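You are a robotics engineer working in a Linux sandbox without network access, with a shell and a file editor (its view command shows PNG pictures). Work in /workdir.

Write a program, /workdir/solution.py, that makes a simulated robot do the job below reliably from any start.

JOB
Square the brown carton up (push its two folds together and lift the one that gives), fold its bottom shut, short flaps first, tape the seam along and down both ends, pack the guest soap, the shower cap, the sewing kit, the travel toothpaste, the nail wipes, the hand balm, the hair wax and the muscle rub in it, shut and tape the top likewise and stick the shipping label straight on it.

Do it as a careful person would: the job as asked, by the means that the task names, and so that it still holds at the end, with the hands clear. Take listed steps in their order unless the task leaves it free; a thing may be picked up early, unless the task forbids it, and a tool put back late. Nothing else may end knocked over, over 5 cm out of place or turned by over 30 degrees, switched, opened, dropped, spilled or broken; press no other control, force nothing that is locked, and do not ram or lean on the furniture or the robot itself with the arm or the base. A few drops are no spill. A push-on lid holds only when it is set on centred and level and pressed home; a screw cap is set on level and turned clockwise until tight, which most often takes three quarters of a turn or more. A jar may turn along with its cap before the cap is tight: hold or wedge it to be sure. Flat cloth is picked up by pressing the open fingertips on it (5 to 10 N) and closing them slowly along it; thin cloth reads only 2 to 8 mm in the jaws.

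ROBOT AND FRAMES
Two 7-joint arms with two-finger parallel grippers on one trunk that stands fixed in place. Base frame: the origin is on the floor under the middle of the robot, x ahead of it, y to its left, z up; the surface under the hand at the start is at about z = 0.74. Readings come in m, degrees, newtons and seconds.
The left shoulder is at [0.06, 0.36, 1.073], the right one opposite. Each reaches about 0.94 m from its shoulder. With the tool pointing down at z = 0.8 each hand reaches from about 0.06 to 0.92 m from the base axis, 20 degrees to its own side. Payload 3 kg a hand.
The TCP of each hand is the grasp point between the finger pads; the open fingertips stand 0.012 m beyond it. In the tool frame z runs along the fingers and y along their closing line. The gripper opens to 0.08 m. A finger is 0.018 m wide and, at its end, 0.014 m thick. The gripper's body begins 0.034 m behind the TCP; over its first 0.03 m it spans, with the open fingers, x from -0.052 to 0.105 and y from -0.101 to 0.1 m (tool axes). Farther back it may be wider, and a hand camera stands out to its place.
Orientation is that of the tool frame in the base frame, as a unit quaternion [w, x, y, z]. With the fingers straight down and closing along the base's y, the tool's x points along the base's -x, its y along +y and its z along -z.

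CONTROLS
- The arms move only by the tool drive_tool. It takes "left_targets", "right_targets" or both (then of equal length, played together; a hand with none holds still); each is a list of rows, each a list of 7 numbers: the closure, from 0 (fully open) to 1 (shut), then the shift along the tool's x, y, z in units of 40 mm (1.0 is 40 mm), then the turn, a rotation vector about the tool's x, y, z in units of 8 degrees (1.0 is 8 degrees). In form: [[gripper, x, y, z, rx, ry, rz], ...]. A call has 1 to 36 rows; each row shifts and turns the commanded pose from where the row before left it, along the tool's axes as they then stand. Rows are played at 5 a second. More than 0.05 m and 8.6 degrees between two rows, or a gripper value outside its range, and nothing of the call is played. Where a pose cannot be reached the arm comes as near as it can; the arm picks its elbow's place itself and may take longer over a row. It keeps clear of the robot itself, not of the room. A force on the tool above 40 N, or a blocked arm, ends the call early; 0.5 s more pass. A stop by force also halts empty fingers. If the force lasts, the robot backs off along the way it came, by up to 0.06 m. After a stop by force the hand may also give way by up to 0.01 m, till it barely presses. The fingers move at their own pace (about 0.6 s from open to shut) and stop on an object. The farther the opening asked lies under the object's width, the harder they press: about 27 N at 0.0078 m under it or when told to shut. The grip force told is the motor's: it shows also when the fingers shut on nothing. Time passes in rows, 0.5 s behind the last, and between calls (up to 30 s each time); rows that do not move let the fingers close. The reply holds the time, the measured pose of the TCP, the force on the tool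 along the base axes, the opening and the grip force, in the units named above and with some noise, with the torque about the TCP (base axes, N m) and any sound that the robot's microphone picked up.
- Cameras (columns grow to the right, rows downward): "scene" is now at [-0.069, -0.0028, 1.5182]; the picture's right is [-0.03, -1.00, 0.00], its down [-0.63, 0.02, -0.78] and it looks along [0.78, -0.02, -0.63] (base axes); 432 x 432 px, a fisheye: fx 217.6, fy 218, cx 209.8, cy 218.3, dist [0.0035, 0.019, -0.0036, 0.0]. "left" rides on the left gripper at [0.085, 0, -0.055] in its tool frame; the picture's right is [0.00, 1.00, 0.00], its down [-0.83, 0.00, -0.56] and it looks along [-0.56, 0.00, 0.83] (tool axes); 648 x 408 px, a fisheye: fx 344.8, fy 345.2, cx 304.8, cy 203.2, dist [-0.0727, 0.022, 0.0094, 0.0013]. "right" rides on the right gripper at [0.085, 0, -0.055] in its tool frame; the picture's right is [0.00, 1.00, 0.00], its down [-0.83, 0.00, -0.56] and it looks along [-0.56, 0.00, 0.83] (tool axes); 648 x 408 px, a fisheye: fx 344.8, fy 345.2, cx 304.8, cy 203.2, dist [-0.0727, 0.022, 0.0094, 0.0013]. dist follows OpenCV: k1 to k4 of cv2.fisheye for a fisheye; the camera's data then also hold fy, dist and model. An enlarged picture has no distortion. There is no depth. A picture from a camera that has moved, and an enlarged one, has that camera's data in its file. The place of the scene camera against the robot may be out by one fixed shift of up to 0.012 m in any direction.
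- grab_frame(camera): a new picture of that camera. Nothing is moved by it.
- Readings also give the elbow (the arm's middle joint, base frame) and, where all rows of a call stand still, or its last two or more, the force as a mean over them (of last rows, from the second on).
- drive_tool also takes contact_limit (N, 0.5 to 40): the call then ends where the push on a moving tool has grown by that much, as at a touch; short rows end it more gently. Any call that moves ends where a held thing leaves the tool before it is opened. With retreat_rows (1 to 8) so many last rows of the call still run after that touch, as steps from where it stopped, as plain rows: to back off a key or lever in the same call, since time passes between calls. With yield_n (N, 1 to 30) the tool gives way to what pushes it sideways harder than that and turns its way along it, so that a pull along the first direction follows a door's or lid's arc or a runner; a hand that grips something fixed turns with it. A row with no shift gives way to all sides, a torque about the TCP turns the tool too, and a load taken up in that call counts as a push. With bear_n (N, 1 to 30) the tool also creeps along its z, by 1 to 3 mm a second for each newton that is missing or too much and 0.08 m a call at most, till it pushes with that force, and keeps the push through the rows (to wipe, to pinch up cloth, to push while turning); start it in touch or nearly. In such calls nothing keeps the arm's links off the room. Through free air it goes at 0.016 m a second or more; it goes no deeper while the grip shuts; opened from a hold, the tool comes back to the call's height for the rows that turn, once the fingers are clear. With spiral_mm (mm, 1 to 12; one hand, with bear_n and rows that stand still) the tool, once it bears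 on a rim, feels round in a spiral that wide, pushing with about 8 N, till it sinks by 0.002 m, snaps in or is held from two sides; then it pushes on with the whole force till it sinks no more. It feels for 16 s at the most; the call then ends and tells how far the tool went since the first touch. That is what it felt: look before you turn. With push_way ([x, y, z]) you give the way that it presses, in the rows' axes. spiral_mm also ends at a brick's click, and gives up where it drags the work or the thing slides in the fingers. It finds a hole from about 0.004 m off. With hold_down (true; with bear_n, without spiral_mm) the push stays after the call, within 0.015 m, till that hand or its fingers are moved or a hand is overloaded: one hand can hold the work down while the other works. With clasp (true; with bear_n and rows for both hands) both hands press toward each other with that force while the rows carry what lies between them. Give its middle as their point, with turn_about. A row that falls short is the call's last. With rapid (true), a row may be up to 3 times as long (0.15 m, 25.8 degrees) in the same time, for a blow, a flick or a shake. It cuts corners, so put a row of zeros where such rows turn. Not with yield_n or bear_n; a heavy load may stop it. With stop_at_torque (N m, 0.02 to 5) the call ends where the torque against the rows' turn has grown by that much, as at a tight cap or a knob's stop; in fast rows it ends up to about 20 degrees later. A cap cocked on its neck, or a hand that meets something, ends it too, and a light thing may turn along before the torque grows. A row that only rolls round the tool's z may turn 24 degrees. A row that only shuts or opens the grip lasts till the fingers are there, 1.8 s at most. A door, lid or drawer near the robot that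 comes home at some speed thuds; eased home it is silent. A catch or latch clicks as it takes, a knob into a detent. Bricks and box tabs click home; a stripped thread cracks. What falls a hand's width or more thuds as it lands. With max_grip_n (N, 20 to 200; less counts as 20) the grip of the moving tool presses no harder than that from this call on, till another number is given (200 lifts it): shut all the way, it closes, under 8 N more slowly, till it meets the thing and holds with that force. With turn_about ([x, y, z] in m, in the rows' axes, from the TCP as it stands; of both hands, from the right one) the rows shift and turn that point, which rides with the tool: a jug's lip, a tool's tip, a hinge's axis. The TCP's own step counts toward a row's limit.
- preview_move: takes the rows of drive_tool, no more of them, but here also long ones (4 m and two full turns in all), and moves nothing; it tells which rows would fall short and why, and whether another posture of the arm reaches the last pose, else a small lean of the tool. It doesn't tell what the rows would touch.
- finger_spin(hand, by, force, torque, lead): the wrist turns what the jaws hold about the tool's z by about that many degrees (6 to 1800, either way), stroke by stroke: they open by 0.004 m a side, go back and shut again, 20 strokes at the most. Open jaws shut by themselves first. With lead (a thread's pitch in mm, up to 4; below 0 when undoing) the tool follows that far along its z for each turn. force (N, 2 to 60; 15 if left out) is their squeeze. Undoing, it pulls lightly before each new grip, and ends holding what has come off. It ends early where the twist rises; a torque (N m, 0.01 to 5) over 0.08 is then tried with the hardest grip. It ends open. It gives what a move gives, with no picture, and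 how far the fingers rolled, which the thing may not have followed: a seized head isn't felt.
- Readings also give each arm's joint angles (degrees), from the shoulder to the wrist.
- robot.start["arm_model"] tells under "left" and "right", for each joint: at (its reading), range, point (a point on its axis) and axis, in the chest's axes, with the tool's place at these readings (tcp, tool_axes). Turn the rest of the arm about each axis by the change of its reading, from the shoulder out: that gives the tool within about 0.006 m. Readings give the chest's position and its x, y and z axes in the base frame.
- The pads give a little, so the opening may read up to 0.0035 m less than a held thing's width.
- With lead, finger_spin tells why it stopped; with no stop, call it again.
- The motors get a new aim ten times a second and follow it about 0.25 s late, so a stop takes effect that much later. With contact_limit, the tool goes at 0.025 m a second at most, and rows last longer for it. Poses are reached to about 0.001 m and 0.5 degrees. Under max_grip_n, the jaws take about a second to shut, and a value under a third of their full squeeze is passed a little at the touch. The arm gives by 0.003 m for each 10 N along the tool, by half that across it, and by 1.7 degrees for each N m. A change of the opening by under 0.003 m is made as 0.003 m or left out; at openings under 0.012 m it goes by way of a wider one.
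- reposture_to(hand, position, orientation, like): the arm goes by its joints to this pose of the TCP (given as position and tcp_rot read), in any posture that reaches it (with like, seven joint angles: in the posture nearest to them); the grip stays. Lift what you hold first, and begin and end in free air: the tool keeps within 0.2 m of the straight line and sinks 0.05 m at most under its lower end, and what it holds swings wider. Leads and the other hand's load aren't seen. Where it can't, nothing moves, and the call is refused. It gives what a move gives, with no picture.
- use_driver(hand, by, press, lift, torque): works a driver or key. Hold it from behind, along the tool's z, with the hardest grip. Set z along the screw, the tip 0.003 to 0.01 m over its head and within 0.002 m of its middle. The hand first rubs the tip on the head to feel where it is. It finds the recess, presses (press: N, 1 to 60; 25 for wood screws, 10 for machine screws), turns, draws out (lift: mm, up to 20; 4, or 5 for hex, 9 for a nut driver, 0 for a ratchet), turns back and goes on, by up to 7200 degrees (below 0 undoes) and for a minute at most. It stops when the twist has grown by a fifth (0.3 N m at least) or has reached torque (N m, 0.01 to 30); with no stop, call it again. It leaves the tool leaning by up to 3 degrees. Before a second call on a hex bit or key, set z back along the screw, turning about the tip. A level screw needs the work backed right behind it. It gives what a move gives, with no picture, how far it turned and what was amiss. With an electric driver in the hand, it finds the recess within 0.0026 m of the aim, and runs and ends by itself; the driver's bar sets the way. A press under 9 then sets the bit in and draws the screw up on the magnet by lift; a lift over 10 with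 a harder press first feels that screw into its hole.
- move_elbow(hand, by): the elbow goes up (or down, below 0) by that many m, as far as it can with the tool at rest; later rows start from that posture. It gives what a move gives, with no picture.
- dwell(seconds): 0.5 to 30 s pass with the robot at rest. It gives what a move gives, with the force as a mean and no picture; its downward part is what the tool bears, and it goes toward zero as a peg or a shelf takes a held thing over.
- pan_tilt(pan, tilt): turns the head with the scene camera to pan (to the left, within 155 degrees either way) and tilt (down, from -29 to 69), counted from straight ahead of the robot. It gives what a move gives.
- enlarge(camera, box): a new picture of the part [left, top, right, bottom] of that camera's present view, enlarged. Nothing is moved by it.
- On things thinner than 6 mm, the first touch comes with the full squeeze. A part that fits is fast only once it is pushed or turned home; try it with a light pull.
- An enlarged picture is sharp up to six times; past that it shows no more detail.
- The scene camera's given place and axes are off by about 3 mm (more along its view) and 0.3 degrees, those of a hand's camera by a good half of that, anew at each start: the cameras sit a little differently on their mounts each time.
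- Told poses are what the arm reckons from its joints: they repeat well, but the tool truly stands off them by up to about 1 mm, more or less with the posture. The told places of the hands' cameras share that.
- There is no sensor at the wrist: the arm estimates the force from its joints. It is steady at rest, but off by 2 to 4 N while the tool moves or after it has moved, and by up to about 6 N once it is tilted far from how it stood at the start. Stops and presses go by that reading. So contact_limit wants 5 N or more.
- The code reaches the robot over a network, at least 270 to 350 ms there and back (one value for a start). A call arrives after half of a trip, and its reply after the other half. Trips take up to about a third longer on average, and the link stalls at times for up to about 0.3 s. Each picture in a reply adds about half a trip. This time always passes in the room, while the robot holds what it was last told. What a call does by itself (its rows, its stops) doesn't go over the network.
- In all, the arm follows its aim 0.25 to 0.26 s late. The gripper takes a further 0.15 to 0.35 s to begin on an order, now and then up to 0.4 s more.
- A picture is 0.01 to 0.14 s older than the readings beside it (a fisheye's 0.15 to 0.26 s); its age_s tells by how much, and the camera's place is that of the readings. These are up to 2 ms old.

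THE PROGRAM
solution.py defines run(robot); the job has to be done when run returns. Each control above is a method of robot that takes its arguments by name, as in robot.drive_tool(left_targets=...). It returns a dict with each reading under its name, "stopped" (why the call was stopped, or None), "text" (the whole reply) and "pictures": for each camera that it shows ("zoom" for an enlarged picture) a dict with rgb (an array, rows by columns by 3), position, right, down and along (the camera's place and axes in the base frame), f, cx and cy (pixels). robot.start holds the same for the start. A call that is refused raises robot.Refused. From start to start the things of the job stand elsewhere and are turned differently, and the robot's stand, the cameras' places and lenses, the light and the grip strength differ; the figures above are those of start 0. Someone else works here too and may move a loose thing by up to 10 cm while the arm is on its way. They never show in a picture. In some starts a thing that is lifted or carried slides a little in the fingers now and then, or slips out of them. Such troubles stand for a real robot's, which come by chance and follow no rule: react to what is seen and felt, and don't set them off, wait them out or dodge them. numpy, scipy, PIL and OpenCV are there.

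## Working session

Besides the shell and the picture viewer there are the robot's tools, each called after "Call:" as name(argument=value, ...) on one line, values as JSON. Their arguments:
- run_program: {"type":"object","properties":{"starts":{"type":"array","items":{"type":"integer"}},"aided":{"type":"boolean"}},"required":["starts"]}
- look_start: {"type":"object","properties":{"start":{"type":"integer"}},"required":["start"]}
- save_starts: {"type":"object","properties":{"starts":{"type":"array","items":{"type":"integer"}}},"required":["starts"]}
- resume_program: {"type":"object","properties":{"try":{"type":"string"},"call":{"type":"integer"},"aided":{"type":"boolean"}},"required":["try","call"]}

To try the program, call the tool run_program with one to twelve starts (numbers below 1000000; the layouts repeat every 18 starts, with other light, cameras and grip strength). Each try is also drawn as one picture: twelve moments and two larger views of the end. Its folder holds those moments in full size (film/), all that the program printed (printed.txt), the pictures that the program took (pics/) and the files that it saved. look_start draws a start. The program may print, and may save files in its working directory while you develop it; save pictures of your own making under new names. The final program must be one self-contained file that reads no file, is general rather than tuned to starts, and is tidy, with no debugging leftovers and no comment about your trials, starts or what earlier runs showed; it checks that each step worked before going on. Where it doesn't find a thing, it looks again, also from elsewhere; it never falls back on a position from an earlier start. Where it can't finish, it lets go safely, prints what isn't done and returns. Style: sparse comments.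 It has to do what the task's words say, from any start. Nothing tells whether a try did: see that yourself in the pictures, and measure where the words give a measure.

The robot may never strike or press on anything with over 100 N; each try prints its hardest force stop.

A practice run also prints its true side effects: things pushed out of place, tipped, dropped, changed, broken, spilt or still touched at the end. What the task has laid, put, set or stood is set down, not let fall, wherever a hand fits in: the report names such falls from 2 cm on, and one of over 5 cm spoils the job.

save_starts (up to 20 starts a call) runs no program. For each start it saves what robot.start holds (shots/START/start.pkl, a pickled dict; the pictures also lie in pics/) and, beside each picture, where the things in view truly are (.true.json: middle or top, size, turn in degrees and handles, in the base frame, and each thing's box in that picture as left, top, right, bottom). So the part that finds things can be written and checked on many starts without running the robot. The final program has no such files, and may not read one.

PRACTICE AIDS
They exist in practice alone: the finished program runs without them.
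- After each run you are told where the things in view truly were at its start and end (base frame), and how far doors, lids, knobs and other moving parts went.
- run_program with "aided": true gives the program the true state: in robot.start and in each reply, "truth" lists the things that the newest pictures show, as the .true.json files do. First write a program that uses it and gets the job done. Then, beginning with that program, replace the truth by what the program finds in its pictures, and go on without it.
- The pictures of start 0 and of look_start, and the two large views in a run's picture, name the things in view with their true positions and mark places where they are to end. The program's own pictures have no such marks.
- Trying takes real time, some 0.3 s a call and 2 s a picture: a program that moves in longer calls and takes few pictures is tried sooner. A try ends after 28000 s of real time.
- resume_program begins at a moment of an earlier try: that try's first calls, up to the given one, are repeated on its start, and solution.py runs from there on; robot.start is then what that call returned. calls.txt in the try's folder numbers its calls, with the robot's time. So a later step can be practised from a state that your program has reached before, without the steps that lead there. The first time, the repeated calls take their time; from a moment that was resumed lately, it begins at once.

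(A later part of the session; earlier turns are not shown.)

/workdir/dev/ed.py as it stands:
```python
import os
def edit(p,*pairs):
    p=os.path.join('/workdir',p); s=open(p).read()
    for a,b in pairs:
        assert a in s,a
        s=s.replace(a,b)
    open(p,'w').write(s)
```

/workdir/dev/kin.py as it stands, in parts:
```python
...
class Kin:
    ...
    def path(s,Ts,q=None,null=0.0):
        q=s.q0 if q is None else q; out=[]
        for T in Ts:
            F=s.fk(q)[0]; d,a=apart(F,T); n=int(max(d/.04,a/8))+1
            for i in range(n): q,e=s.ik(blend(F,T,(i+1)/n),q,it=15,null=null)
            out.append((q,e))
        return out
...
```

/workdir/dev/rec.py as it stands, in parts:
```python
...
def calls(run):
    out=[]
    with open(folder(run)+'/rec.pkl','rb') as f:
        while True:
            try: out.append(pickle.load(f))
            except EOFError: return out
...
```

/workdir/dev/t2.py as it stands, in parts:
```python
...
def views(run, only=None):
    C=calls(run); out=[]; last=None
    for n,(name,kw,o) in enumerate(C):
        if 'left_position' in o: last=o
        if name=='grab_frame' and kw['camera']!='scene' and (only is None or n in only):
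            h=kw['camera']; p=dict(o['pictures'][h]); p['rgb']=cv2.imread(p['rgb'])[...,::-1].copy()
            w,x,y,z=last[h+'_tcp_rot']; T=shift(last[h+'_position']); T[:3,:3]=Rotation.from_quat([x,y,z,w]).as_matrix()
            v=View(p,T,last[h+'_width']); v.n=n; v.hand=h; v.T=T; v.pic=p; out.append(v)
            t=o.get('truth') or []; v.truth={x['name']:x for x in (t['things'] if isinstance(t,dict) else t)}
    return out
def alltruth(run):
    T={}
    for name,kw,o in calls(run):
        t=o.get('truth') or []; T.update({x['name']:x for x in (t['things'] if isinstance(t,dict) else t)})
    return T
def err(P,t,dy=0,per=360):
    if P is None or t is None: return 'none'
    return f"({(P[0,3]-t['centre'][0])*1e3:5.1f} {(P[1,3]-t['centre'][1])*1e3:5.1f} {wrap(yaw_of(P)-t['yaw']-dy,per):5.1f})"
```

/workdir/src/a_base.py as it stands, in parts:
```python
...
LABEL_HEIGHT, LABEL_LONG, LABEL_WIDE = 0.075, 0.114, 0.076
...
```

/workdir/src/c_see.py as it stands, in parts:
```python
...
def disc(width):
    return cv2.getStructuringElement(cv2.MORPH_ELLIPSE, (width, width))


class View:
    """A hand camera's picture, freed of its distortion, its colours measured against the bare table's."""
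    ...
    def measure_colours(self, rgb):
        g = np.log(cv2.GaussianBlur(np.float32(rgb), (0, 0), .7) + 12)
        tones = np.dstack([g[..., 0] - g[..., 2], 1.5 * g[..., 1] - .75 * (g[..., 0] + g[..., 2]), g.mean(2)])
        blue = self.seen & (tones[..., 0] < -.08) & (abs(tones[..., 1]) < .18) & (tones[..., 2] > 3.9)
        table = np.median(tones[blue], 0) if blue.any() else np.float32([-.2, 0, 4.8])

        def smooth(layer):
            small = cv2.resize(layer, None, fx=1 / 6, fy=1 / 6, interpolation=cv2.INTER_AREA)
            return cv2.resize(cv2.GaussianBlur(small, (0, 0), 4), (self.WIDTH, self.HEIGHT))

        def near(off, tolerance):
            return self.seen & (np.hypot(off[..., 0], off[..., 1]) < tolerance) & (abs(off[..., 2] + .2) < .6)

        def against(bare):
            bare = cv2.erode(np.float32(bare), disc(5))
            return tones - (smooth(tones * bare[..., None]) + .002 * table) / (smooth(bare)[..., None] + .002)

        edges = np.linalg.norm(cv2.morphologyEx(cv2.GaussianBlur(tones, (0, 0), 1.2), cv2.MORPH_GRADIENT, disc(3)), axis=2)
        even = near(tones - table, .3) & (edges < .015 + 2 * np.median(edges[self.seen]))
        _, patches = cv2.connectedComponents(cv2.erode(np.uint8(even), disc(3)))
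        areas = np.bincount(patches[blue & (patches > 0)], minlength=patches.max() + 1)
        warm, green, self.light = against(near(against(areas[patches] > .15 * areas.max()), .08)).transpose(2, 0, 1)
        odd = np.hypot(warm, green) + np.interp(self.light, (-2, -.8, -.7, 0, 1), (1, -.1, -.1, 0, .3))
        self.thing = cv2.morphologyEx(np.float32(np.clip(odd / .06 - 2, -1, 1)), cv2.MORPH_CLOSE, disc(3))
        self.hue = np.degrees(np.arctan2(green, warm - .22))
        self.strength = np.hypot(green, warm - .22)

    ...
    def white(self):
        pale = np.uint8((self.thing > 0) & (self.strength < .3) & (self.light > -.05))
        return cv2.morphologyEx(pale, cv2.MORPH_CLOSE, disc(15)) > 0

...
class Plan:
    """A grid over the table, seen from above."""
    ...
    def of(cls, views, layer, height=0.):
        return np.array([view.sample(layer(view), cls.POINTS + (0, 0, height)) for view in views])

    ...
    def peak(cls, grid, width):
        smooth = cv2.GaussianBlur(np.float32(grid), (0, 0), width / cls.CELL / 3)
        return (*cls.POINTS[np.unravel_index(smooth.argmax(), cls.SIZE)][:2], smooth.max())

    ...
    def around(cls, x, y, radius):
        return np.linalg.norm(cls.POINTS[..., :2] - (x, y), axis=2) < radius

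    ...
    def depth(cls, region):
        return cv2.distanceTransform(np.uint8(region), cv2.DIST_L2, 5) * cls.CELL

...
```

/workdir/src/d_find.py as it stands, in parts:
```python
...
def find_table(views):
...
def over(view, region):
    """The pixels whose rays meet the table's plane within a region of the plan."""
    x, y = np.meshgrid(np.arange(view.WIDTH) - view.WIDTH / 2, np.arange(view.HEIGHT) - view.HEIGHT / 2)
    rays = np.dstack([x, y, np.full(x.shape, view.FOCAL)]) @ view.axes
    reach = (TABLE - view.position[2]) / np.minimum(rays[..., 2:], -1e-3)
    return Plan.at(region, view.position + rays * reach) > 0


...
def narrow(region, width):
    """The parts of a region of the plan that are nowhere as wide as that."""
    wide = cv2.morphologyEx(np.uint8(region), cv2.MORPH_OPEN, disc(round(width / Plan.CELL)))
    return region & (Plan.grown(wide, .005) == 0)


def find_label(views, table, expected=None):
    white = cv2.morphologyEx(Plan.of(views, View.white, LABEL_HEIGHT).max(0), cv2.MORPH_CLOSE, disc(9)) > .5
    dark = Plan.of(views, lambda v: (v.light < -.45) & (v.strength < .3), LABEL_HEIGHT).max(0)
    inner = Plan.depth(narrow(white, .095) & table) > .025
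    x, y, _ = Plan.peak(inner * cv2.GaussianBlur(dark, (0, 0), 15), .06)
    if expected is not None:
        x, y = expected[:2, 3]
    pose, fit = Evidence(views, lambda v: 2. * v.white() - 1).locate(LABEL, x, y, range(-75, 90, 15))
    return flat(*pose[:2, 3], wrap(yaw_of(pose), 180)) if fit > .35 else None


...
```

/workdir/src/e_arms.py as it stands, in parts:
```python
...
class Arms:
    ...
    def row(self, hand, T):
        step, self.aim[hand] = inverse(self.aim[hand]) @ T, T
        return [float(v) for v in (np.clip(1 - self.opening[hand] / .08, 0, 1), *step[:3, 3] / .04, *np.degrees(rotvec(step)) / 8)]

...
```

View /tmp/a.png

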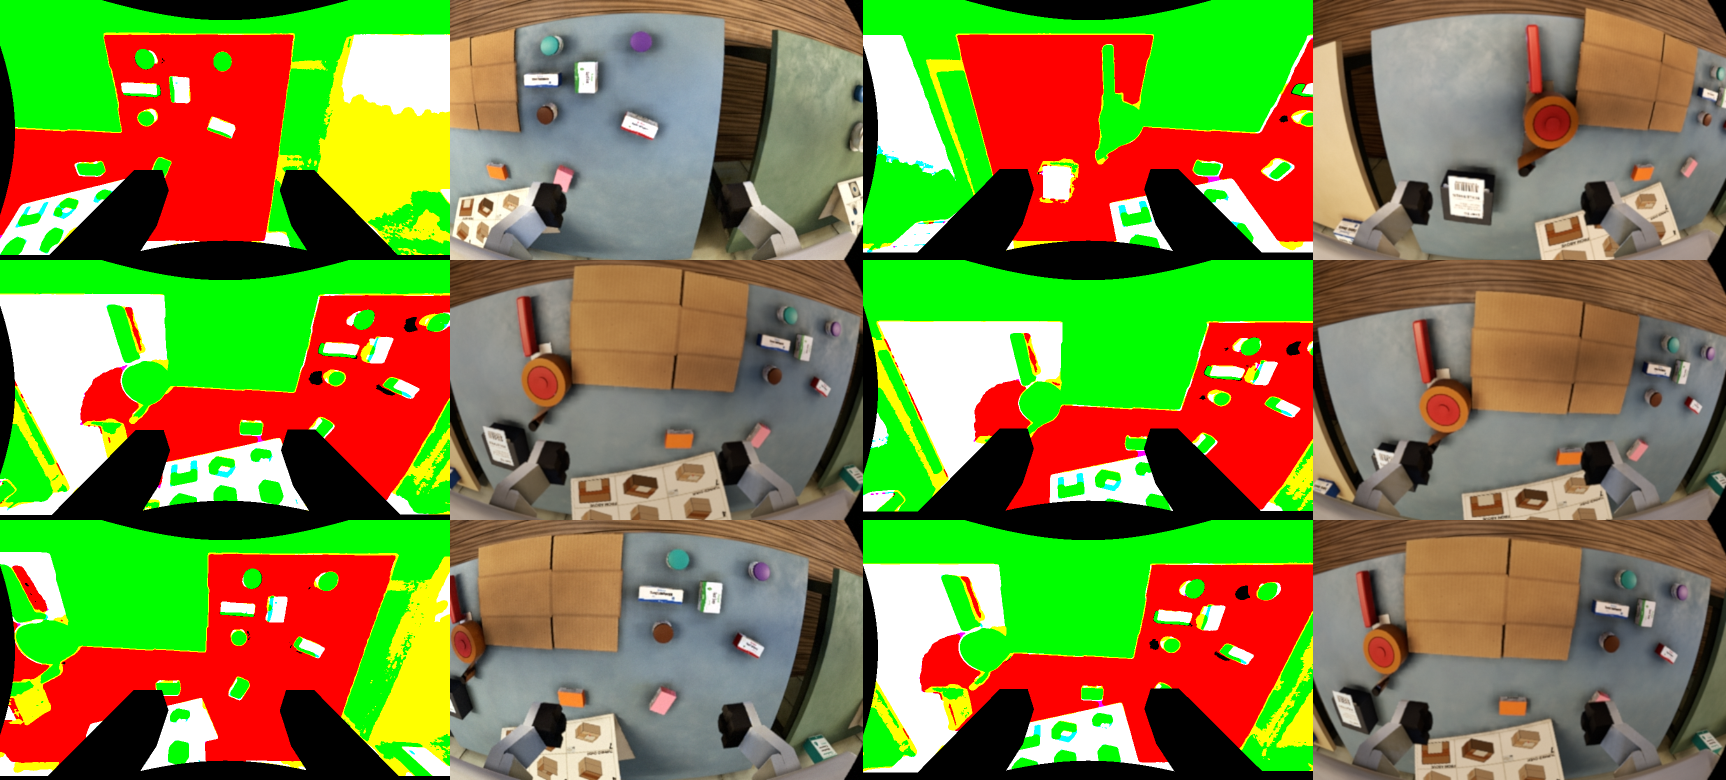

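```bash
cd /workdir/dev; ls ../tries 2>/dev/null | tail -5; ls .. ; cat rec.py | head -40; cat > t14.py <<'EOF'
# share of the truly bare table that is classed as a thing, for variants of the table model
from t2 import *
import re as _re
src=open('/workdir/src/c_see.py').read()
def variant(n):
    s=src.replace("warm, green, self.light = against(near(against(areas[patches] > .15 * areas.max()), .08)).transpose(2, 0, 1)",
      f"off = against(areas[patches] > .15 * areas.max())\n        for _ in range({n}): off = against(near(off, .08))\n        warm, green, self.light = off.transpose(2, 0, 1)")
    g=dict(globals()); exec(s,g); return g['View']
VS=[variant(n) for n in (1,3,6)]
rows=[]
for run,ns in [('077:48',(3,5,9,15))]:
    for n in ns:
        v=views(run,[n])[0]; row=[]
        for Vc in VS:
            t0=time.time(); u=Vc(v.pic,v.T,.08); print(time.time()-t0)
            row.append(cv2.resize(np.uint8(np.dstack([u.white()*255,(u.thing>0)*255,(u.strength<.3)*255]))*u.seen[...,None],(450,260)))
        rows.append(np.hstack(row))
cv2.imwrite('/tmp/a.png',np.vstack(rows))
EOF
python t14.py
```

```text
__pycache__
dev
pics
runs
shots
solution.py
src
start0
import glob, pickle, cv2
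def folder(run):
    run = str(run)
    if run == 'last': return sorted(glob.glob('/workdir/runs/*'))[-1]
    if ':' in run:
        a, b = run.split(':'); return f'/workdir/runs/{int(a):03d}_start{b}'
    return glob.glob(f'/workdir/runs/{int(run):03d}_*')[0]
def calls(run):
    out=[]
    with open(folder(run)+'/rec.pkl','rb') as f:
        while True:
            try: out.append(pickle.load(f))
            except EOFError: return out
def pictures(run, load=True, only=None):
    out=[]
    for n,(name,kw,o) in enumerate(calls(run)):
        if only is not None and n not in only: continue
        for c,p in (o.get('pictures') or {}).items():
            t=o.get('truth') or []
            t={x['name']:x for x in (t['things'] if isinstance(t,dict) else t)}
            out.append(dict(p,n=n,cam=kw.get('camera',c)+('z' if c=='zoom' else ''),truth=t,rgb=cv2.imread(p['rgb'])[...,::-1].copy() if load else p['rgb']))
    return out
def picture(run,n,cam=''):
    return [p for p in pictures(run,True,[n]) if cam in p['cam']][0]
0.08848762512207031
0.0934610366821289
0.12791752815246582
0.08231902122497559
0.09826850891113281
0.12426638603210449
0.08163881301879883
0.10051250457763672
0.12348127365112305
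0.09234476089477539
0.10643386840820312
0.13822197914123535
```

View /tmp/a.png

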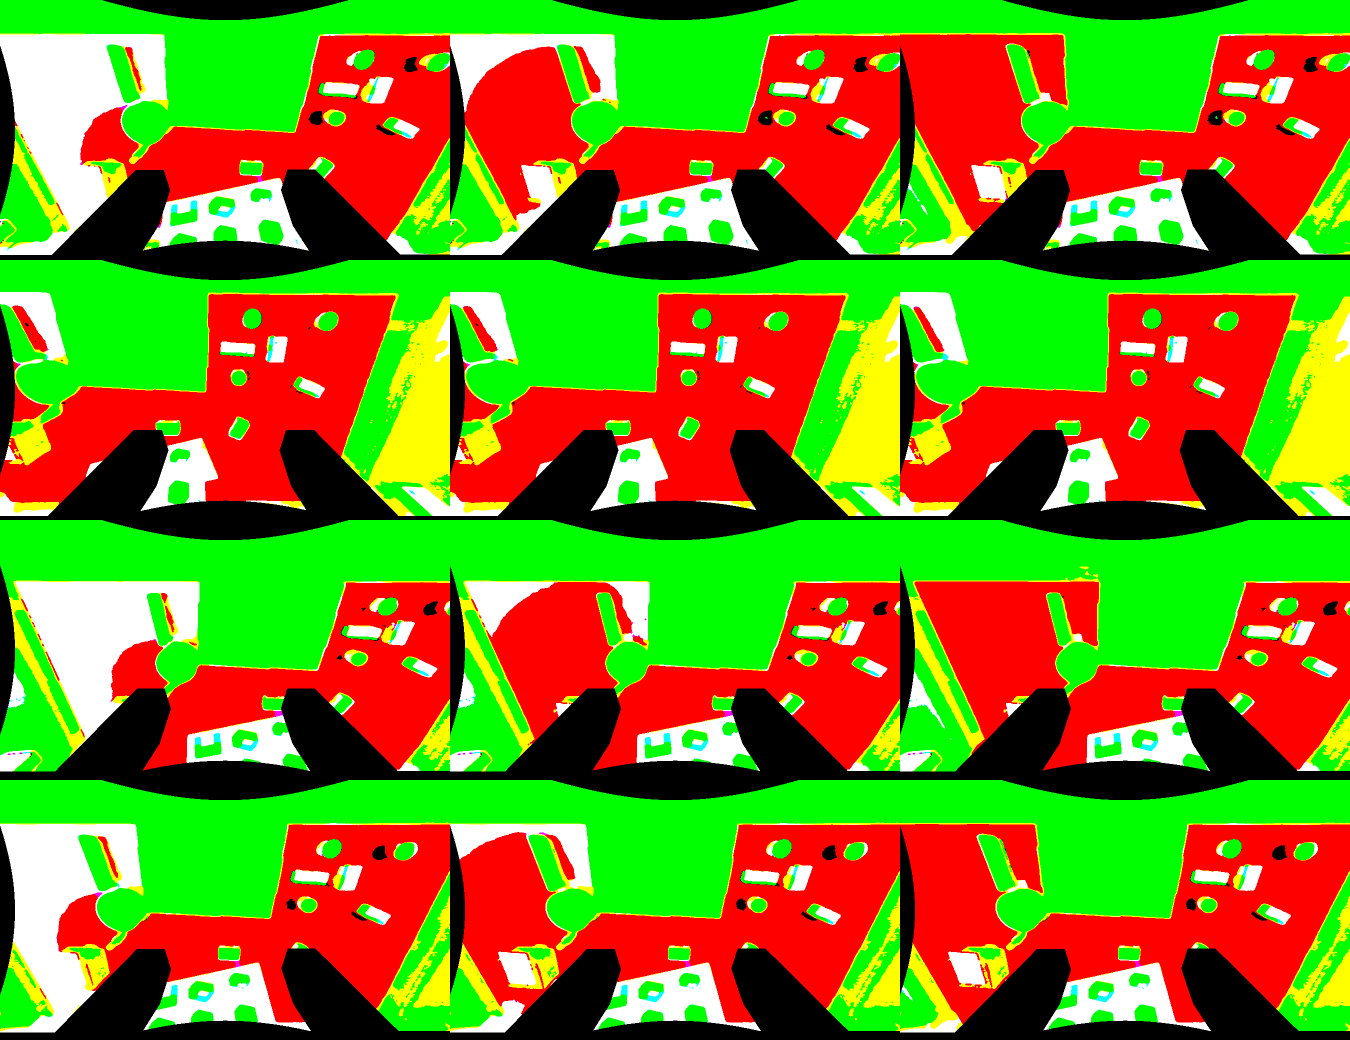

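```bash
cd /workdir/dev; ls ../runs | sed -n '40,200p' | tr '\n' ' '; cat > t14.py <<'EOF'
from t2 import *
import os
src=open('/workdir/src/c_see.py').read()
def variant(n):
    s=src.replace("warm, green, self.light = against(near(against(areas[patches] > .15 * areas.max()), .08)).transpose(2, 0, 1)",
      f"off = against(areas[patches] > .15 * areas.max())\n        for _ in range({n}): off = against(near(off, .08))\n        warm, green, self.light = off.transpose(2, 0, 1)")
    g=dict(globals()); exec(s,g); return g['View']
VS=[variant(n) for n in (1,6)]
seen=set()
for f in sorted(glob.glob('/workdir/runs/*'))[::-1]:
    r,s=os.path.basename(f).split('_start')[:2]
    if int(r)<47 or s in seen or not s.isdigit(): continue
    run=f'{r}:{s}'
    try: V=views(run,(2,3,5,6))
    except Exception as e: continue
    if len(V)<4 or abs(V[0].T[2,3]-1.11)>.01: continue
    seen.add(s); out=[]
    for Vc in VS:
        U=[Vc(v.pic,v.T,.08) for v in V]; t=find_table(U); P=Plan.POINTS[t]
        out.append(f'x {P[:,0].min():.3f} {P[:,0].max():.3f} y {P[:,1].min():.3f} {P[:,1].max():.3f} things '+' '.join(f'{((u.thing>0)&u.seen&over(u,t)).sum()//100:4d}' for u in U))
    print(run,' | '.join(out),flush=True)
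EOF
python t14.py
```

```text
041_start35 042_start35 043_start35 044_start35 045_start35 046_start35 047_start18 047_start19 047_start20 047_start21 048_start22 048_start23 048_start24 048_start25 048_start26 048_start27 048_start28 048_start29 048_start30 048_start31 048_start32 048_start33 049_start36 049_start50 050_start36 050_start37 050_start38 050_start50 051_start38 052_start38 053_start38 054_start38 055_start38 056_start36 057_start36 058_start38 059_start38 060_start36 061_start36 061_start37 061_start38 061_start52 062_start36 062_start37 062_start38 062_start52 063_start36 064_start36 065_start36 066_start36 067_start37 067_start38 067_start39 067_start40 068_start39 069_start37 070_start37 071_start37 072_start37 073_start37 074_start37 074_start38 074_start39 074_start41 075_start37 076_start42 076_start43 076_start44 076_start45 077_start46 077_start47 077_start48 077_start63 077:63 x 0.570 1.147 y -0.797 0.500 things  524  892  880  751 | x 0.570 1.147 y -0.797 0.500 things  524  890  878  750
077:48 x 0.520 1.147 y -0.800 0.500 things  727 1812 1136  985 | x 0.520 1.147 y -0.802 0.500 things  727 1193 1144  987
077:47 x 0.570 1.147 y -0.708 0.605 things  738  927  918  752 | x 0.570 1.147 y -0.708 0.605 things  738  928  918  752
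077:46 x 0.520 1.147 y -0.848 0.455 things  704 1129  914  907 | x 0.520 1.147 y -0.848 0.455 things  704 1129  912  904
076:45 x 0.570 1.147 y -0.807 0.500 things  543  885  903  768 | x 0.570 1.147 y -0.807 0.500 things  543  885  902  768
076:44 x 0.520 1.147 y -0.700 0.608 things  852 1048 1107  872 | x 0.520 1.147 y -0.700 0.608 things  852 1048 1106  872
076:43 x 0.520 1.147 y -0.753 0.555 things  783 1090 1038  899 | x 0.520 1.147 y -0.753 0.555 things  783 1090 1037  897
076:42 x 0.517 1.147 y -0.760 0.555 things  794 1113 1049  919 | x 0.517 1.147 y -0.760 0.555 things  793 1112 1049  917
074:41 x 0.520 1.147 y -0.750 0.550 things  817 1497 1095  978 | x 0.520 1.147 y -0.750 0.550 things  816 1117 1094  953
074:39 x 0.520 1.147 y -0.758 0.553 things  834 1158 1103  953 | x 0.520 1.147 y -0.758 0.553 things  834 1128 1103  951
074:38 x 0.520 1.147 y -0.760 0.555 things  813 1118 1070  915 | x 0.520 1.147 y -0.760 0.555 things  813 1117 1071  915
074:37 x 0.520 1.147 y -0.848 0.455 things  626 1112  970  940 | x 0.520 1.147 y -0.848 0.455 things  620 1111  948  901
067:40 x 0.520 1.147 y -0.760 0.550 things  822 1111 1186  961 | x 0.520 1.147 y -0.760 0.550 things  821 1110 1186  961
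062:52 x 0.520 1.147 y -0.758 0.550 things  786 1033 1053  897 | x 0.520 1.147 y -0.758 0.550 things  786 1033 1053  892
062:36 x 0.520 1.147 y -0.795 0.510 things  771 1126 1022  927 | x 0.520 1.147 y -0.795 0.510 things  771 1126 1018  924
050:50 x 0.517 1.147 y -0.758 0.545 things  789 1190 1136 1083 | x 0.517 1.147 y -0.758 0.545 things  785 1193 1134 1084
```

```bash
cd /workdir/dev; python - <<'EOF'
from ed import edit
edit('/workdir/src/c_see.py',("        warm, green, self.light = against(near(against(areas[patches] > .15 * areas.max()), .08)).transpose(2, 0, 1)\n",
"""        off = against(areas[patches] > .15 * areas.max())
        for _ in range(6):
            off = against(near(off, .08))
        warm, green, self.light = off.transpose(2, 0, 1)
"""))
EOF
cat > t15.py <<'EOF'
from t2 import *
import os
seen=set()
for f in sorted(glob.glob('/workdir/runs/*'))[::-1]:
    r,s=os.path.basename(f).split('_start')[:2]
    if int(r)<47 or s in seen or not s.isdigit(): continue
    run=f'{r}:{s}'
    try: V=views(run,(2,3,5,6))
    except Exception as e: continue
    if len(V)<4 or abs(V[0].T[2,3]-1.11)>.01: continue
    seen.add(s); t=alltruth(run); table=find_table(V); T={}; [T.update(v.truth) for v in V]; c=np.array(T['shipping label']['centre'][:2])
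    whites=Plan.of(V, View.white, LABEL_HEIGHT)
    dark = Plan.of(V, lambda v: (v.light < -.45) & (v.strength < .3), LABEL_HEIGHT).max(0)
    out=[]
    for w in [whites.max(0),*whites]:
        white = cv2.morphologyEx(w, cv2.MORPH_CLOSE, disc(9)) > .5
        inner = Plan.depth(narrow(white, .095) & table) > .025
        g=inner * cv2.GaussianBlur(dark, (0, 0), 15)
        out.append('%.3f/%.3f'%(Plan.peak(g*Plan.around(*c,.05),.06)[2],Plan.peak(g*~Plan.around(*c,.05),.06)[2]))
    print(run,c,*out,flush=True)
EOF
python t15.py & python t8.py 076:42 076:43 074:37 077:46 077:48 074:41 077:47 2>&1 | cut -c1-260; wait
```

```text
077:63 [ 0.9   -0.568] 0.149/0.000 0.000/0.001 0.136/0.000 0.000/0.000 0.131/0.000
077:48 [ 0.904 -0.571] 0.135/0.013 0.000/0.000 0.127/0.000 0.000/0.004 0.124/0.001
077:47 [ 0.84  -0.481] 0.150/0.008 0.000/0.003 0.137/0.001 0.016/0.000 0.142/0.001
077:46 [ 0.795 -0.605] 0.117/0.032 0.000/0.001 0.113/0.000 0.000/0.000 0.117/0.000
076:45 [ 0.9   -0.568] 0.155/0.001 0.000/0.001 0.135/0.001 0.000/0.000 0.139/0.001
076:44 [ 0.795 -0.455] 0.150/0.003 0.000/0.000 0.130/0.001 0.038/0.000 0.133/0.000
076:43 [ 0.795 -0.505] 0.136/0.012 0.000/0.005 0.121/0.000 0.000/0.000 0.121/0.000
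076:42 [ 0.795 -0.505] 0.129/0.022 0.000/0.000 0.125/0.001 0.000/0.000 0.122/0.000
074:41 [ 0.795 -0.505] 0.124/0.071 0.000/0.000 0.000/0.001 0.000/0.000 0.119/0.000
074:39 [ 0.795 -0.505] 0.120/0.013 0.000/0.000 0.000/0.000 0.000/0.000 0.120/0.000
074:38 [ 0.77  -0.518] 0.121/0.018 0.000/0.000 0.109/0.001 0.000/0.000 0.112/0.001
074:37 [ 0.772 -0.654] 0.113/0.020 0.000/0.000 0.113/0.000 0.000/0.000 0.000/0.000
067:40 [ 0.903 -0.52 ] 0.147/0.018 0.000/0.001 0.105/0.001 0.043/0.000 0.140/0.000
062:52 [ 0.698 -0.535] 0.115/0.006 0.000/0.000 0.113/0.000 0.000/0.000 0.107/0.000
062:36 [ 0.795 -0.555] 0.122/0.026 0.000/0.000 0.119/0.001 0.000/0.000 0.111/0.001
050:50 [ 0.677 -0.53 ] 0.095/0.003 0.000/0.000 0.094/0.002 0.000/0.000 0.091/0.000
Traceback (most recent call last):
  File "/workdir/dev/t8.py", line 17, in <module>
    others=placed(gun,GUN)+placed(lab,FEEDER); t=find_tube(V,table,others) if T.get('brown carton',{'centre':[0,0,0]})['centre'][2]<.76 else None
                           ~~~~~~^^^^^^^^^^^^
  File "/workdir/src/a_base.py", line 133, in placed
    return [apply(T, part) for part in parts]
            ~~~~~^^^^^^^^^
  File "/workdir/src/a_base.py", line 84, in apply
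    return np.asarray(points, float) @ T[:3, :3].T + T[:3, 3]
                                       ~^^^^^^^^
TypeError: 'NoneType' object is not subscriptable
```

```bash
cd /workdir/dev; cat > t14.py <<'EOF'
from t2 import *
src=open('/workdir/src/c_see.py').read()
def variant(n):
    g=dict(globals()); exec(src.replace("for _ in range(6):",f"for _ in range({n}):"),g); return g['View']
VS=[variant(n) for n in (1,6)]
rows=[]
for run,ns in [('074:41',(3,6)),('074:37',(3,6)),('074:39',(3,))]:
    for n in ns:
        v=views(run,[n])[0]; row=[]
        for Vc in VS:
            u=Vc(v.pic,v.T,.08)
            row.append(cv2.resize(np.uint8(np.dstack([u.white()*255,(u.thing>0)*255,(u.strength<.3)*255]))*u.seen[...,None],(450,260)))
        rows.append(np.hstack(row+[cv2.resize(v.pic['rgb'][...,::-1],(413,260))]))
cv2.imwrite('/tmp/a.png',np.vstack(rows))
for run in '076:42 076:43 074:37 077:46 077:48 074:41 077:47'.split():
    V=views(run,(2,3,5,6)); print(run,err(find_label(V,find_table(V)),alltruth(run)['shipping label'],90,180)=='none')
EOF
python t14.py
```

```text
076:42 False
076:43 False
074:37 True
077:46 False
077:48 False
074:41 False
077:47 False
```

View /tmp/a.png

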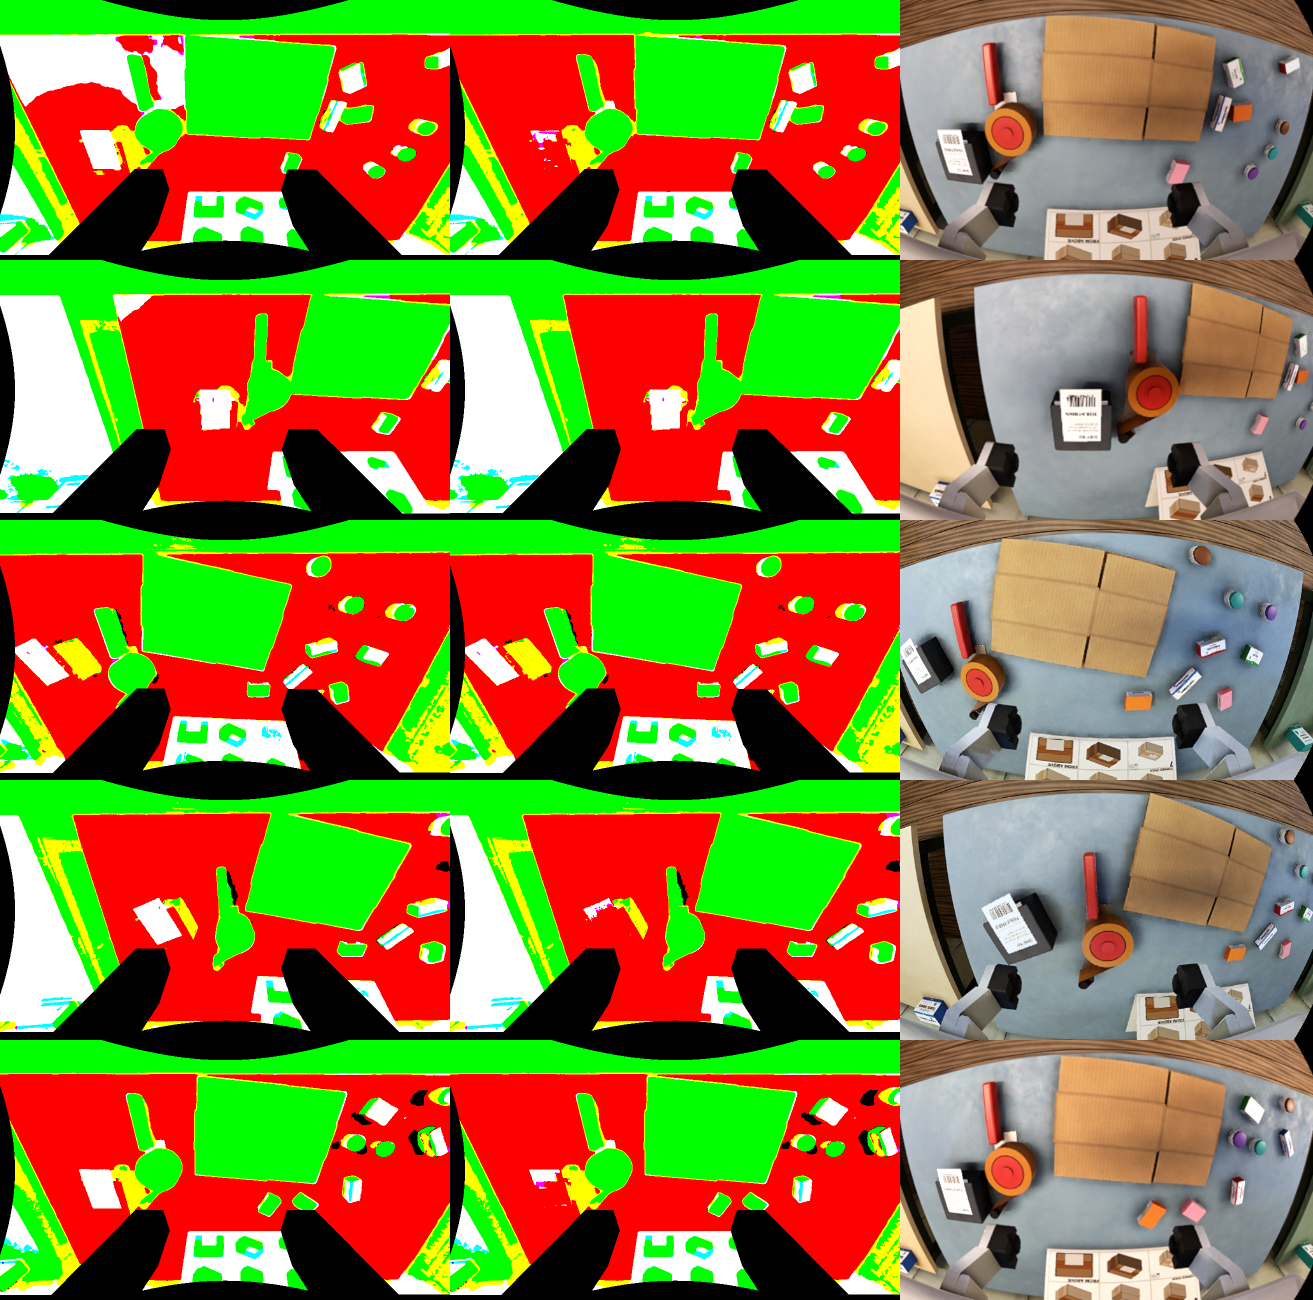

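```bash
cd /workdir/dev; python - <<'EOF'
from ed import edit
edit('/workdir/src/c_see.py',("""        areas = np.bincount(patches[blue & (patches > 0)], minlength=patches.max() + 1)
        off = against(areas[patches] > .15 * areas.max())
        for _ in range(6):
            off = against(near(off, .08))
        warm, green, self.light = off.transpose(2, 0, 1)
""","""
        def count(pixels):
            return np.bincount(patches[pixels & (patches > 0)], minlength=patches.max() + 1)[patches]

        large = .15 * count(blue).max()
        bare = count(blue) > large
        bare |= (count(even) > large) & (count(near(against(bare), .08)) > 300)
        warm, green, self.light = against(near(against(bare), .08)).transpose(2, 0, 1)
"""))
edit('/workdir/src/d_find.py',("""    white = cv2.morphologyEx(Plan.of(views, View.white, LABEL_HEIGHT).max(0), cv2.MORPH_CLOSE, disc(9)) > .5
    dark = Plan.of(views, lambda v: (v.light < -.45) & (v.strength < .3), LABEL_HEIGHT).max(0)
    inner = Plan.depth(narrow(white, .095) & table) > .025
    x, y, _ = Plan.peak(inner * cv2.GaussianBlur(dark, (0, 0), 15), .06)
""","""    whites = [cv2.morphologyEx(white, cv2.MORPH_CLOSE, disc(9)) > .5 for white in Plan.of(views, View.white, LABEL_HEIGHT)]
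    dark = Plan.of(views, lambda v: (v.light < -.45) & (v.strength < .3), LABEL_HEIGHT).max(0)
    inner = sum(Plan.depth(narrow(white, .095) & table) > .025 for white in (*whites, np.any(whites, 0)))
    x, y, _ = Plan.peak(inner * cv2.GaussianBlur(dark, (0, 0), 15), .06)
"""))
EOF
cat > t14.py <<'EOF'
from t2 import *
src=open('/workdir/src/c_see.py').read()
def variant(n):
    g=dict(globals()); exec(src.replace("> 300)",f"> {n})"),g); return g['View']
VS=[variant(n) for n in (1e9,300)]
rows=[]
for run,ns in [('074:41',(3,6)),('077:48',(3,5,9,15))]:
    for n in ns:
        v=views(run,[n])[0]; row=[]
        for Vc in VS:
            u=Vc(v.pic,v.T,.08)
            row.append(cv2.resize(np.uint8(np.dstack([u.white()*255,(u.thing>0)*255,(u.strength<.3)*255]))*u.seen[...,None],(360,208)))
        rows.append(np.hstack(row))
cv2.imwrite('/tmp/a.png',np.hstack([np.vstack(rows[:3]),np.vstack(rows[3:])]))
import os
for f in sorted(glob.glob('/workdir/runs/*'))[::-1]:
    r,s=os.path.basename(f).split('_start')[:2]
    if int(r) not in (47,48,74,76,77,67,62): continue
    run=f'{r}:{s}'; C=calls(run); worst=[]
    ns=[n for n,(k,kw,o) in enumerate(C) if k=='grab_frame' and kw['camera']!='scene']
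    for v in views(run,ns[:60]):
        u=VS[0](v.pic,v.T,.08); w=VS[1](v.pic,v.T,.08)
        worst.append((int((((u.thing>0)!=(w.thing>0))&u.seen).sum()),v.n))
    print(run,sorted(worst)[-3:],flush=True)
EOF
timeout 560 python t14.py
```

```text
077:63 [(5649, 151), (8487, 123), (10498, 207)]
077:48 [(56089, 30), (62405, 3), (62581, 24)]
077:47 [(0, 344), (0, 376), (0, 377)]
077:46 [(12165, 420), (28207, 102), (33038, 181)]
076:45 [(0, 286), (0, 292), (11, 152)]
076:44 [(62, 318), (138, 423), (149, 118)]
076:43 [(0, 66), (0, 76), (0, 77)]
076:42 [(0, 396), (0, 397), (1311, 181)]
074:41 [(10262, 229), (11930, 209), (25578, 3)]
074:39 [(100, 61), (165, 117), (295, 125)]
074:38 [(16, 88), (55, 167), (90, 270)]
074:37 [(0, 460), (0, 499), (188, 139)]
067:40 [(4665, 162), (4744, 254), (4900, 264)]
067:39 [(59, 188), (93, 62), (277, 119)]
067:38 [(0, 218), (0, 224), (5, 88)]
067:37 [(0, 321), (224, 138), (380, 130)]
062:52 [(72, 70), (143, 107), (155, 100)]
062:38 [(120, 159), (157, 259), (169, 283)]
062:37 [(378, 124), (3173, 3), (7284, 134)]
062:36 [(3179, 136), (4389, 164), (4986, 172)]
048:33 [(0, 24), (2887, 3), (24983, 5)]
048:32 [(181, 6), (691, 9), (38207, 3)]
048:31 [(9, 9), (1036, 5), (8534, 3)]
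048:30 [(0, 18), (0, 20), (0, 22)]
048:29 [(0, 6), (239, 2), (1363, 3)]
048:28 [(0, 18), (0, 20), (0, 22)]
048:27 [(0, 20), (0, 22), (76, 9)]
048:26 [(3638, 3), (4093, 6), (10293, 2)]
048:25 [(155, 24), (3153, 22), (9479, 3)]
048:24 [(0, 24), (82, 5), (137, 2)]
048:23 [(0, 20), (0, 22), (0, 24)]
048:22 [(0, 24), (12, 9), (8340, 5)]
047:21 [(0, 12), (0, 13), (135, 10)]
047:20 [(0, 10), (0, 12), (0, 13)]
047:19 [(0, 10), (0, 12), (0, 13)]
047:18 [(0, 10), (0, 12), (0, 13)]
```

View /tmp/a.png

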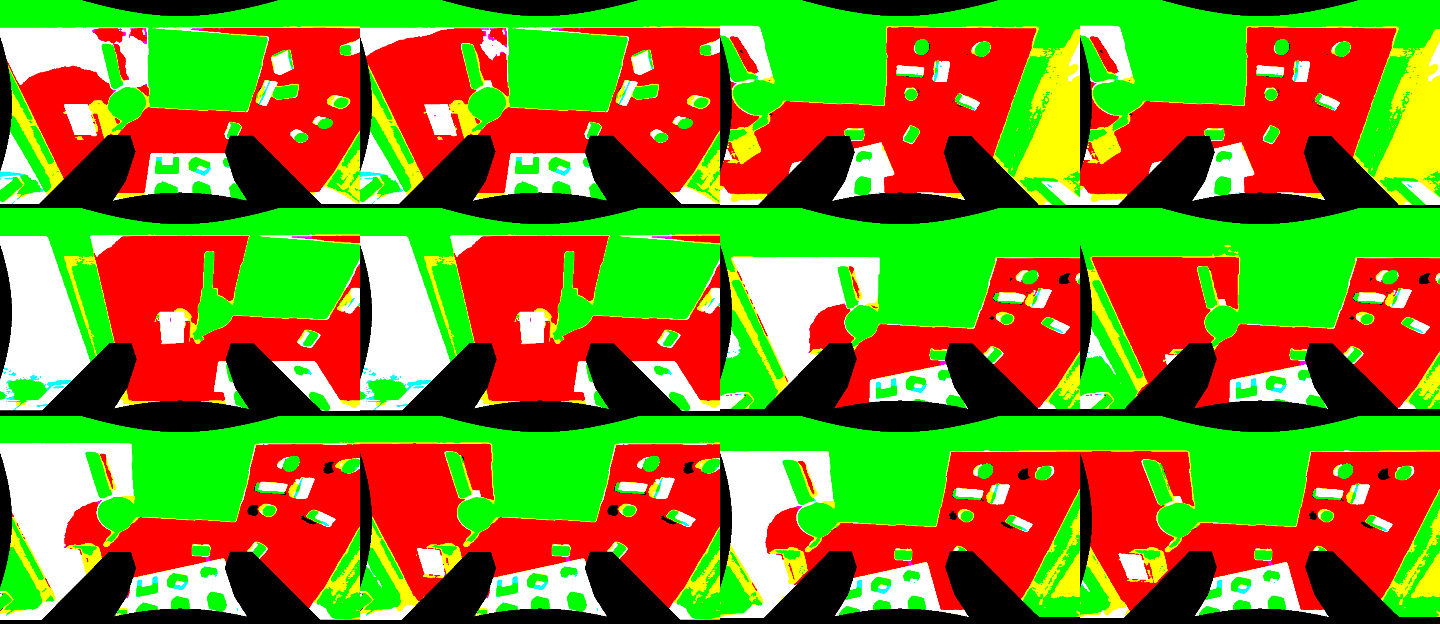

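```bash
cd /workdir/dev; cat > t14.py <<'EOF'
from t2 import *
src=open('/workdir/src/c_see.py').read()
def variant(n):
    g=dict(globals()); exec(src.replace("> 300)",f"> {n})"),g); return g['View']
VS=[variant(n) for n in (1e9,300)]
rows=[]
for run,ns in [('077:46',(102,181,420)),('048:32',(3,)),('048:33',(5,)),('077:63',(207,)),('074:41',(229,)),('048:26',(2,)),('062:37',(134,)),('067:40',(264,))]:
    for n in ns:
        v=views(run,[n])[0]; row=[]
        for Vc in VS:
            u=Vc(v.pic,v.T,.08)
            row.append(cv2.resize(np.uint8(np.dstack([u.white()*255,(u.thing>0)*255,(u.strength<.3)*255]))*u.seen[...,None],(270,156)))
        rows.append(np.hstack(row+[cv2.resize(v.pic['rgb'][...,::-1],(248,156))]))
cv2.imwrite('/tmp/a.png',np.hstack([np.vstack(rows[:5]),np.vstack(rows[5:])]))
EOF
python t14.py; python t8.py 076:42 076:43 074:37 077:46 077:48 074:41 077:47 077:63 2>&1 | cut -c1-260 & python t8.py 048:26 048:28 048:29 048:30 048:31 048:32 048:33 047:18 048:22 048:25 > /tmp/b.txt 2>&1; wait; cut -c1-260 /tmp/b.txt
```

```text
gun 7 mean [1.46 0.37 1.  ]
     [(2.2, 0.1, 1.0, '074:37', 2, 'red tape gun'), (1.8, 0.4, 1.0, '074:41', 2, 'red tape gun'), (1.7, 0.5, 1.0, '077:46', 2, 'red tape gun')]
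     [(1.0, 0.7, 1.0, '076:42', 2, 'red tape gun'), (1.7, 0.5, 1.0, '077:46', 2, 'red tape gun'), (1.2, 0.5, 1.0, '077:48', 2, 'red tape gun')]
label 8 mean [1.59 0.49 1.  ]
     [(2.7, 0.8, 1.0, '077:63', 2, 'shipping label'), (2.3, 0.4, 1.0, '076:42', 2, 'shipping label'), (2.1, 0.1, 1.0, '074:37', 2, 'shipping label')]
     [(2.0, 1.4, 1.0, '077:48', 2, 'shipping label'), (0.8, 0.8, 1.0, '077:46', 2, 'shipping label'), (2.7, 0.8, 1.0, '077:63', 2, 'shipping label')]
goods 153 mean [2.37 0.5  1.  ]
     [(5.1, 1.0, 1.0, '077:48', 29, 'sewing kit'), (4.9, 0.1, 1.0, '077:48', 8, 'sewing kit'), (4.5, 0.2, 1.0, '076:42', 2, 'nail wipes')]
     [(3.2, 3.7, 1.0, '077:48', 2, 'shower cap'), (1.6, 2.6, 1.0, '076:43', 2, 'nail wipes'), (1.8, 2.6, 1.0, '077:46', 2, 'shower cap')]
     [(3.8, 0.7, 1.0, '076:42', 2, 'guest soap'), (1.5, 0.1, 1.0, '076:42', 2, 'shower cap'), (3.8, 0.9, 1.0, '076:42', 2, 'sewing kit')]
good near 92 mean [1.8  0.22 0.96]
     [(4.7, 0.2, 1.0, '076:42', 253, 'nail wipes'), (4.5, 0.1, 1.0, '076:42', 209, 'guest soap'), (4.0, 0.7, 1.0, '076:42', 29, 'guest soap')]
     [(0.6, 1.3, 1.0, '077:47', 197, 'shower cap'), (1.7, 1.2, 0.96, '074:37', 277, 'guest soap'), (3.4, 1.0, 1.0, '076:42', 40, 'sewing kit')]
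     [(2.0, 0.2, 0.75, '077:63', 57, 'nail wipes'), (1.8, 0.0, 0.79, '074:37', 20, 'muscle rub'), (1.0, 0.0, 0.79, '077:46', 307, 'muscle rub')]
label near 6 mean [1.42 0.17 1.  ]
     [(3.0, 0.2, 1.0, '076:42', 363, 'shipping label'), (2.5, 0.1, 1.0, '077:63', 407, 'shipping label'), (1.6, 0.1, 1.0, '074:37', 601, 'shipping label')]
     [(0.6, 0.4, 1.0, '077:46', 388, 'shipping label'), (3.0, 0.2, 1.0, '076:42', 363, 'shipping label'), (0.3, 0.2, 1.0, '074:41', 387, 'shipping label')]
gun 9 mean [2.66 0.33 1.  ]
     [(4.8, 0.2, 1.0, '048:22', 2, 'red tape gun'), (4.0, 1.0, 1.0, '048:32', 2, 'red tape gun'), (3.4, 0.6, 1.0, '048:30', 2, 'red tape gun')]
     [(4.0, 1.0, 1.0, '048:32', 2, 'red tape gun'), (3.4, 0.6, 1.0, '048:30', 2, 'red tape gun'), (1.6, 0.4, 1.0, '048:28', 2, 'red tape gun')]
label 10 mean [2.75 0.38 1.  ]
     [(4.6, 0.4, 1.0, '048:32', 2, 'shipping label'), (4.3, 0.3, 1.0, '048:22', 2, 'shipping label'), (3.2, 0.0, 1.0, '047:18', 2, 'shipping label')]
     [(2.6, 0.6, 1.0, '048:33', 2, 'shipping label'), (3.1, 0.6, 1.0, '048:25', 2, 'shipping label'), (2.1, 0.5, 1.0, '048:30', 2, 'shipping label')]
goods 80 mean [2.11 0.57 1.  ]
     [(7.0, 0.2, 1.0, '048:33', 2, 'sewing kit'), (6.3, 0.0, 1.0, '048:29', 2, 'muscle rub'), (5.0, 3.2, 1.0, '048:28', 2, 'shower cap')]
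     [(5.0, 3.2, 1.0, '048:28', 2, 'shower cap'), (3.6, 3.2, 1.0, '048:30', 2, 'sewing kit'), (0.6, 3.1, 1.0, '048:30', 2, 'shower cap')]
     [(1.0, 0.0, 1.0, '048:26', 2, 'guest soap'), (1.8, 2.4, 1.0, '048:26', 2, 'shower cap'), (2.4, 0.1, 1.0, '048:26', 2, 'sewing kit')]
good near 28 mean [1.7  0.13 0.94]
     [(3.9, 0.5, 1.0, '048:33', 20, 'shower cap'), (3.5, 0.0, 0.89, '048:28', 16, 'muscle rub'), (3.2, 0.0, 0.94, '048:28', 14, 'hair wax')]
     [(2.1, 0.6, 0.99, '048:32', 20, 'guest soap'), (3.1, 0.5, 1.0, '048:32', 14, 'shower cap'), (3.9, 0.5, 1.0, '048:33', 20, 'shower cap')]
     [(1.1, 0.0, 0.85, '048:30', 20, 'hair wax'), (1.7, 0.0, 0.85, '048:31', 20, 'muscle rub'), (0.7, 0.0, 0.86, '048:26', 20, 'hand balm')]
```

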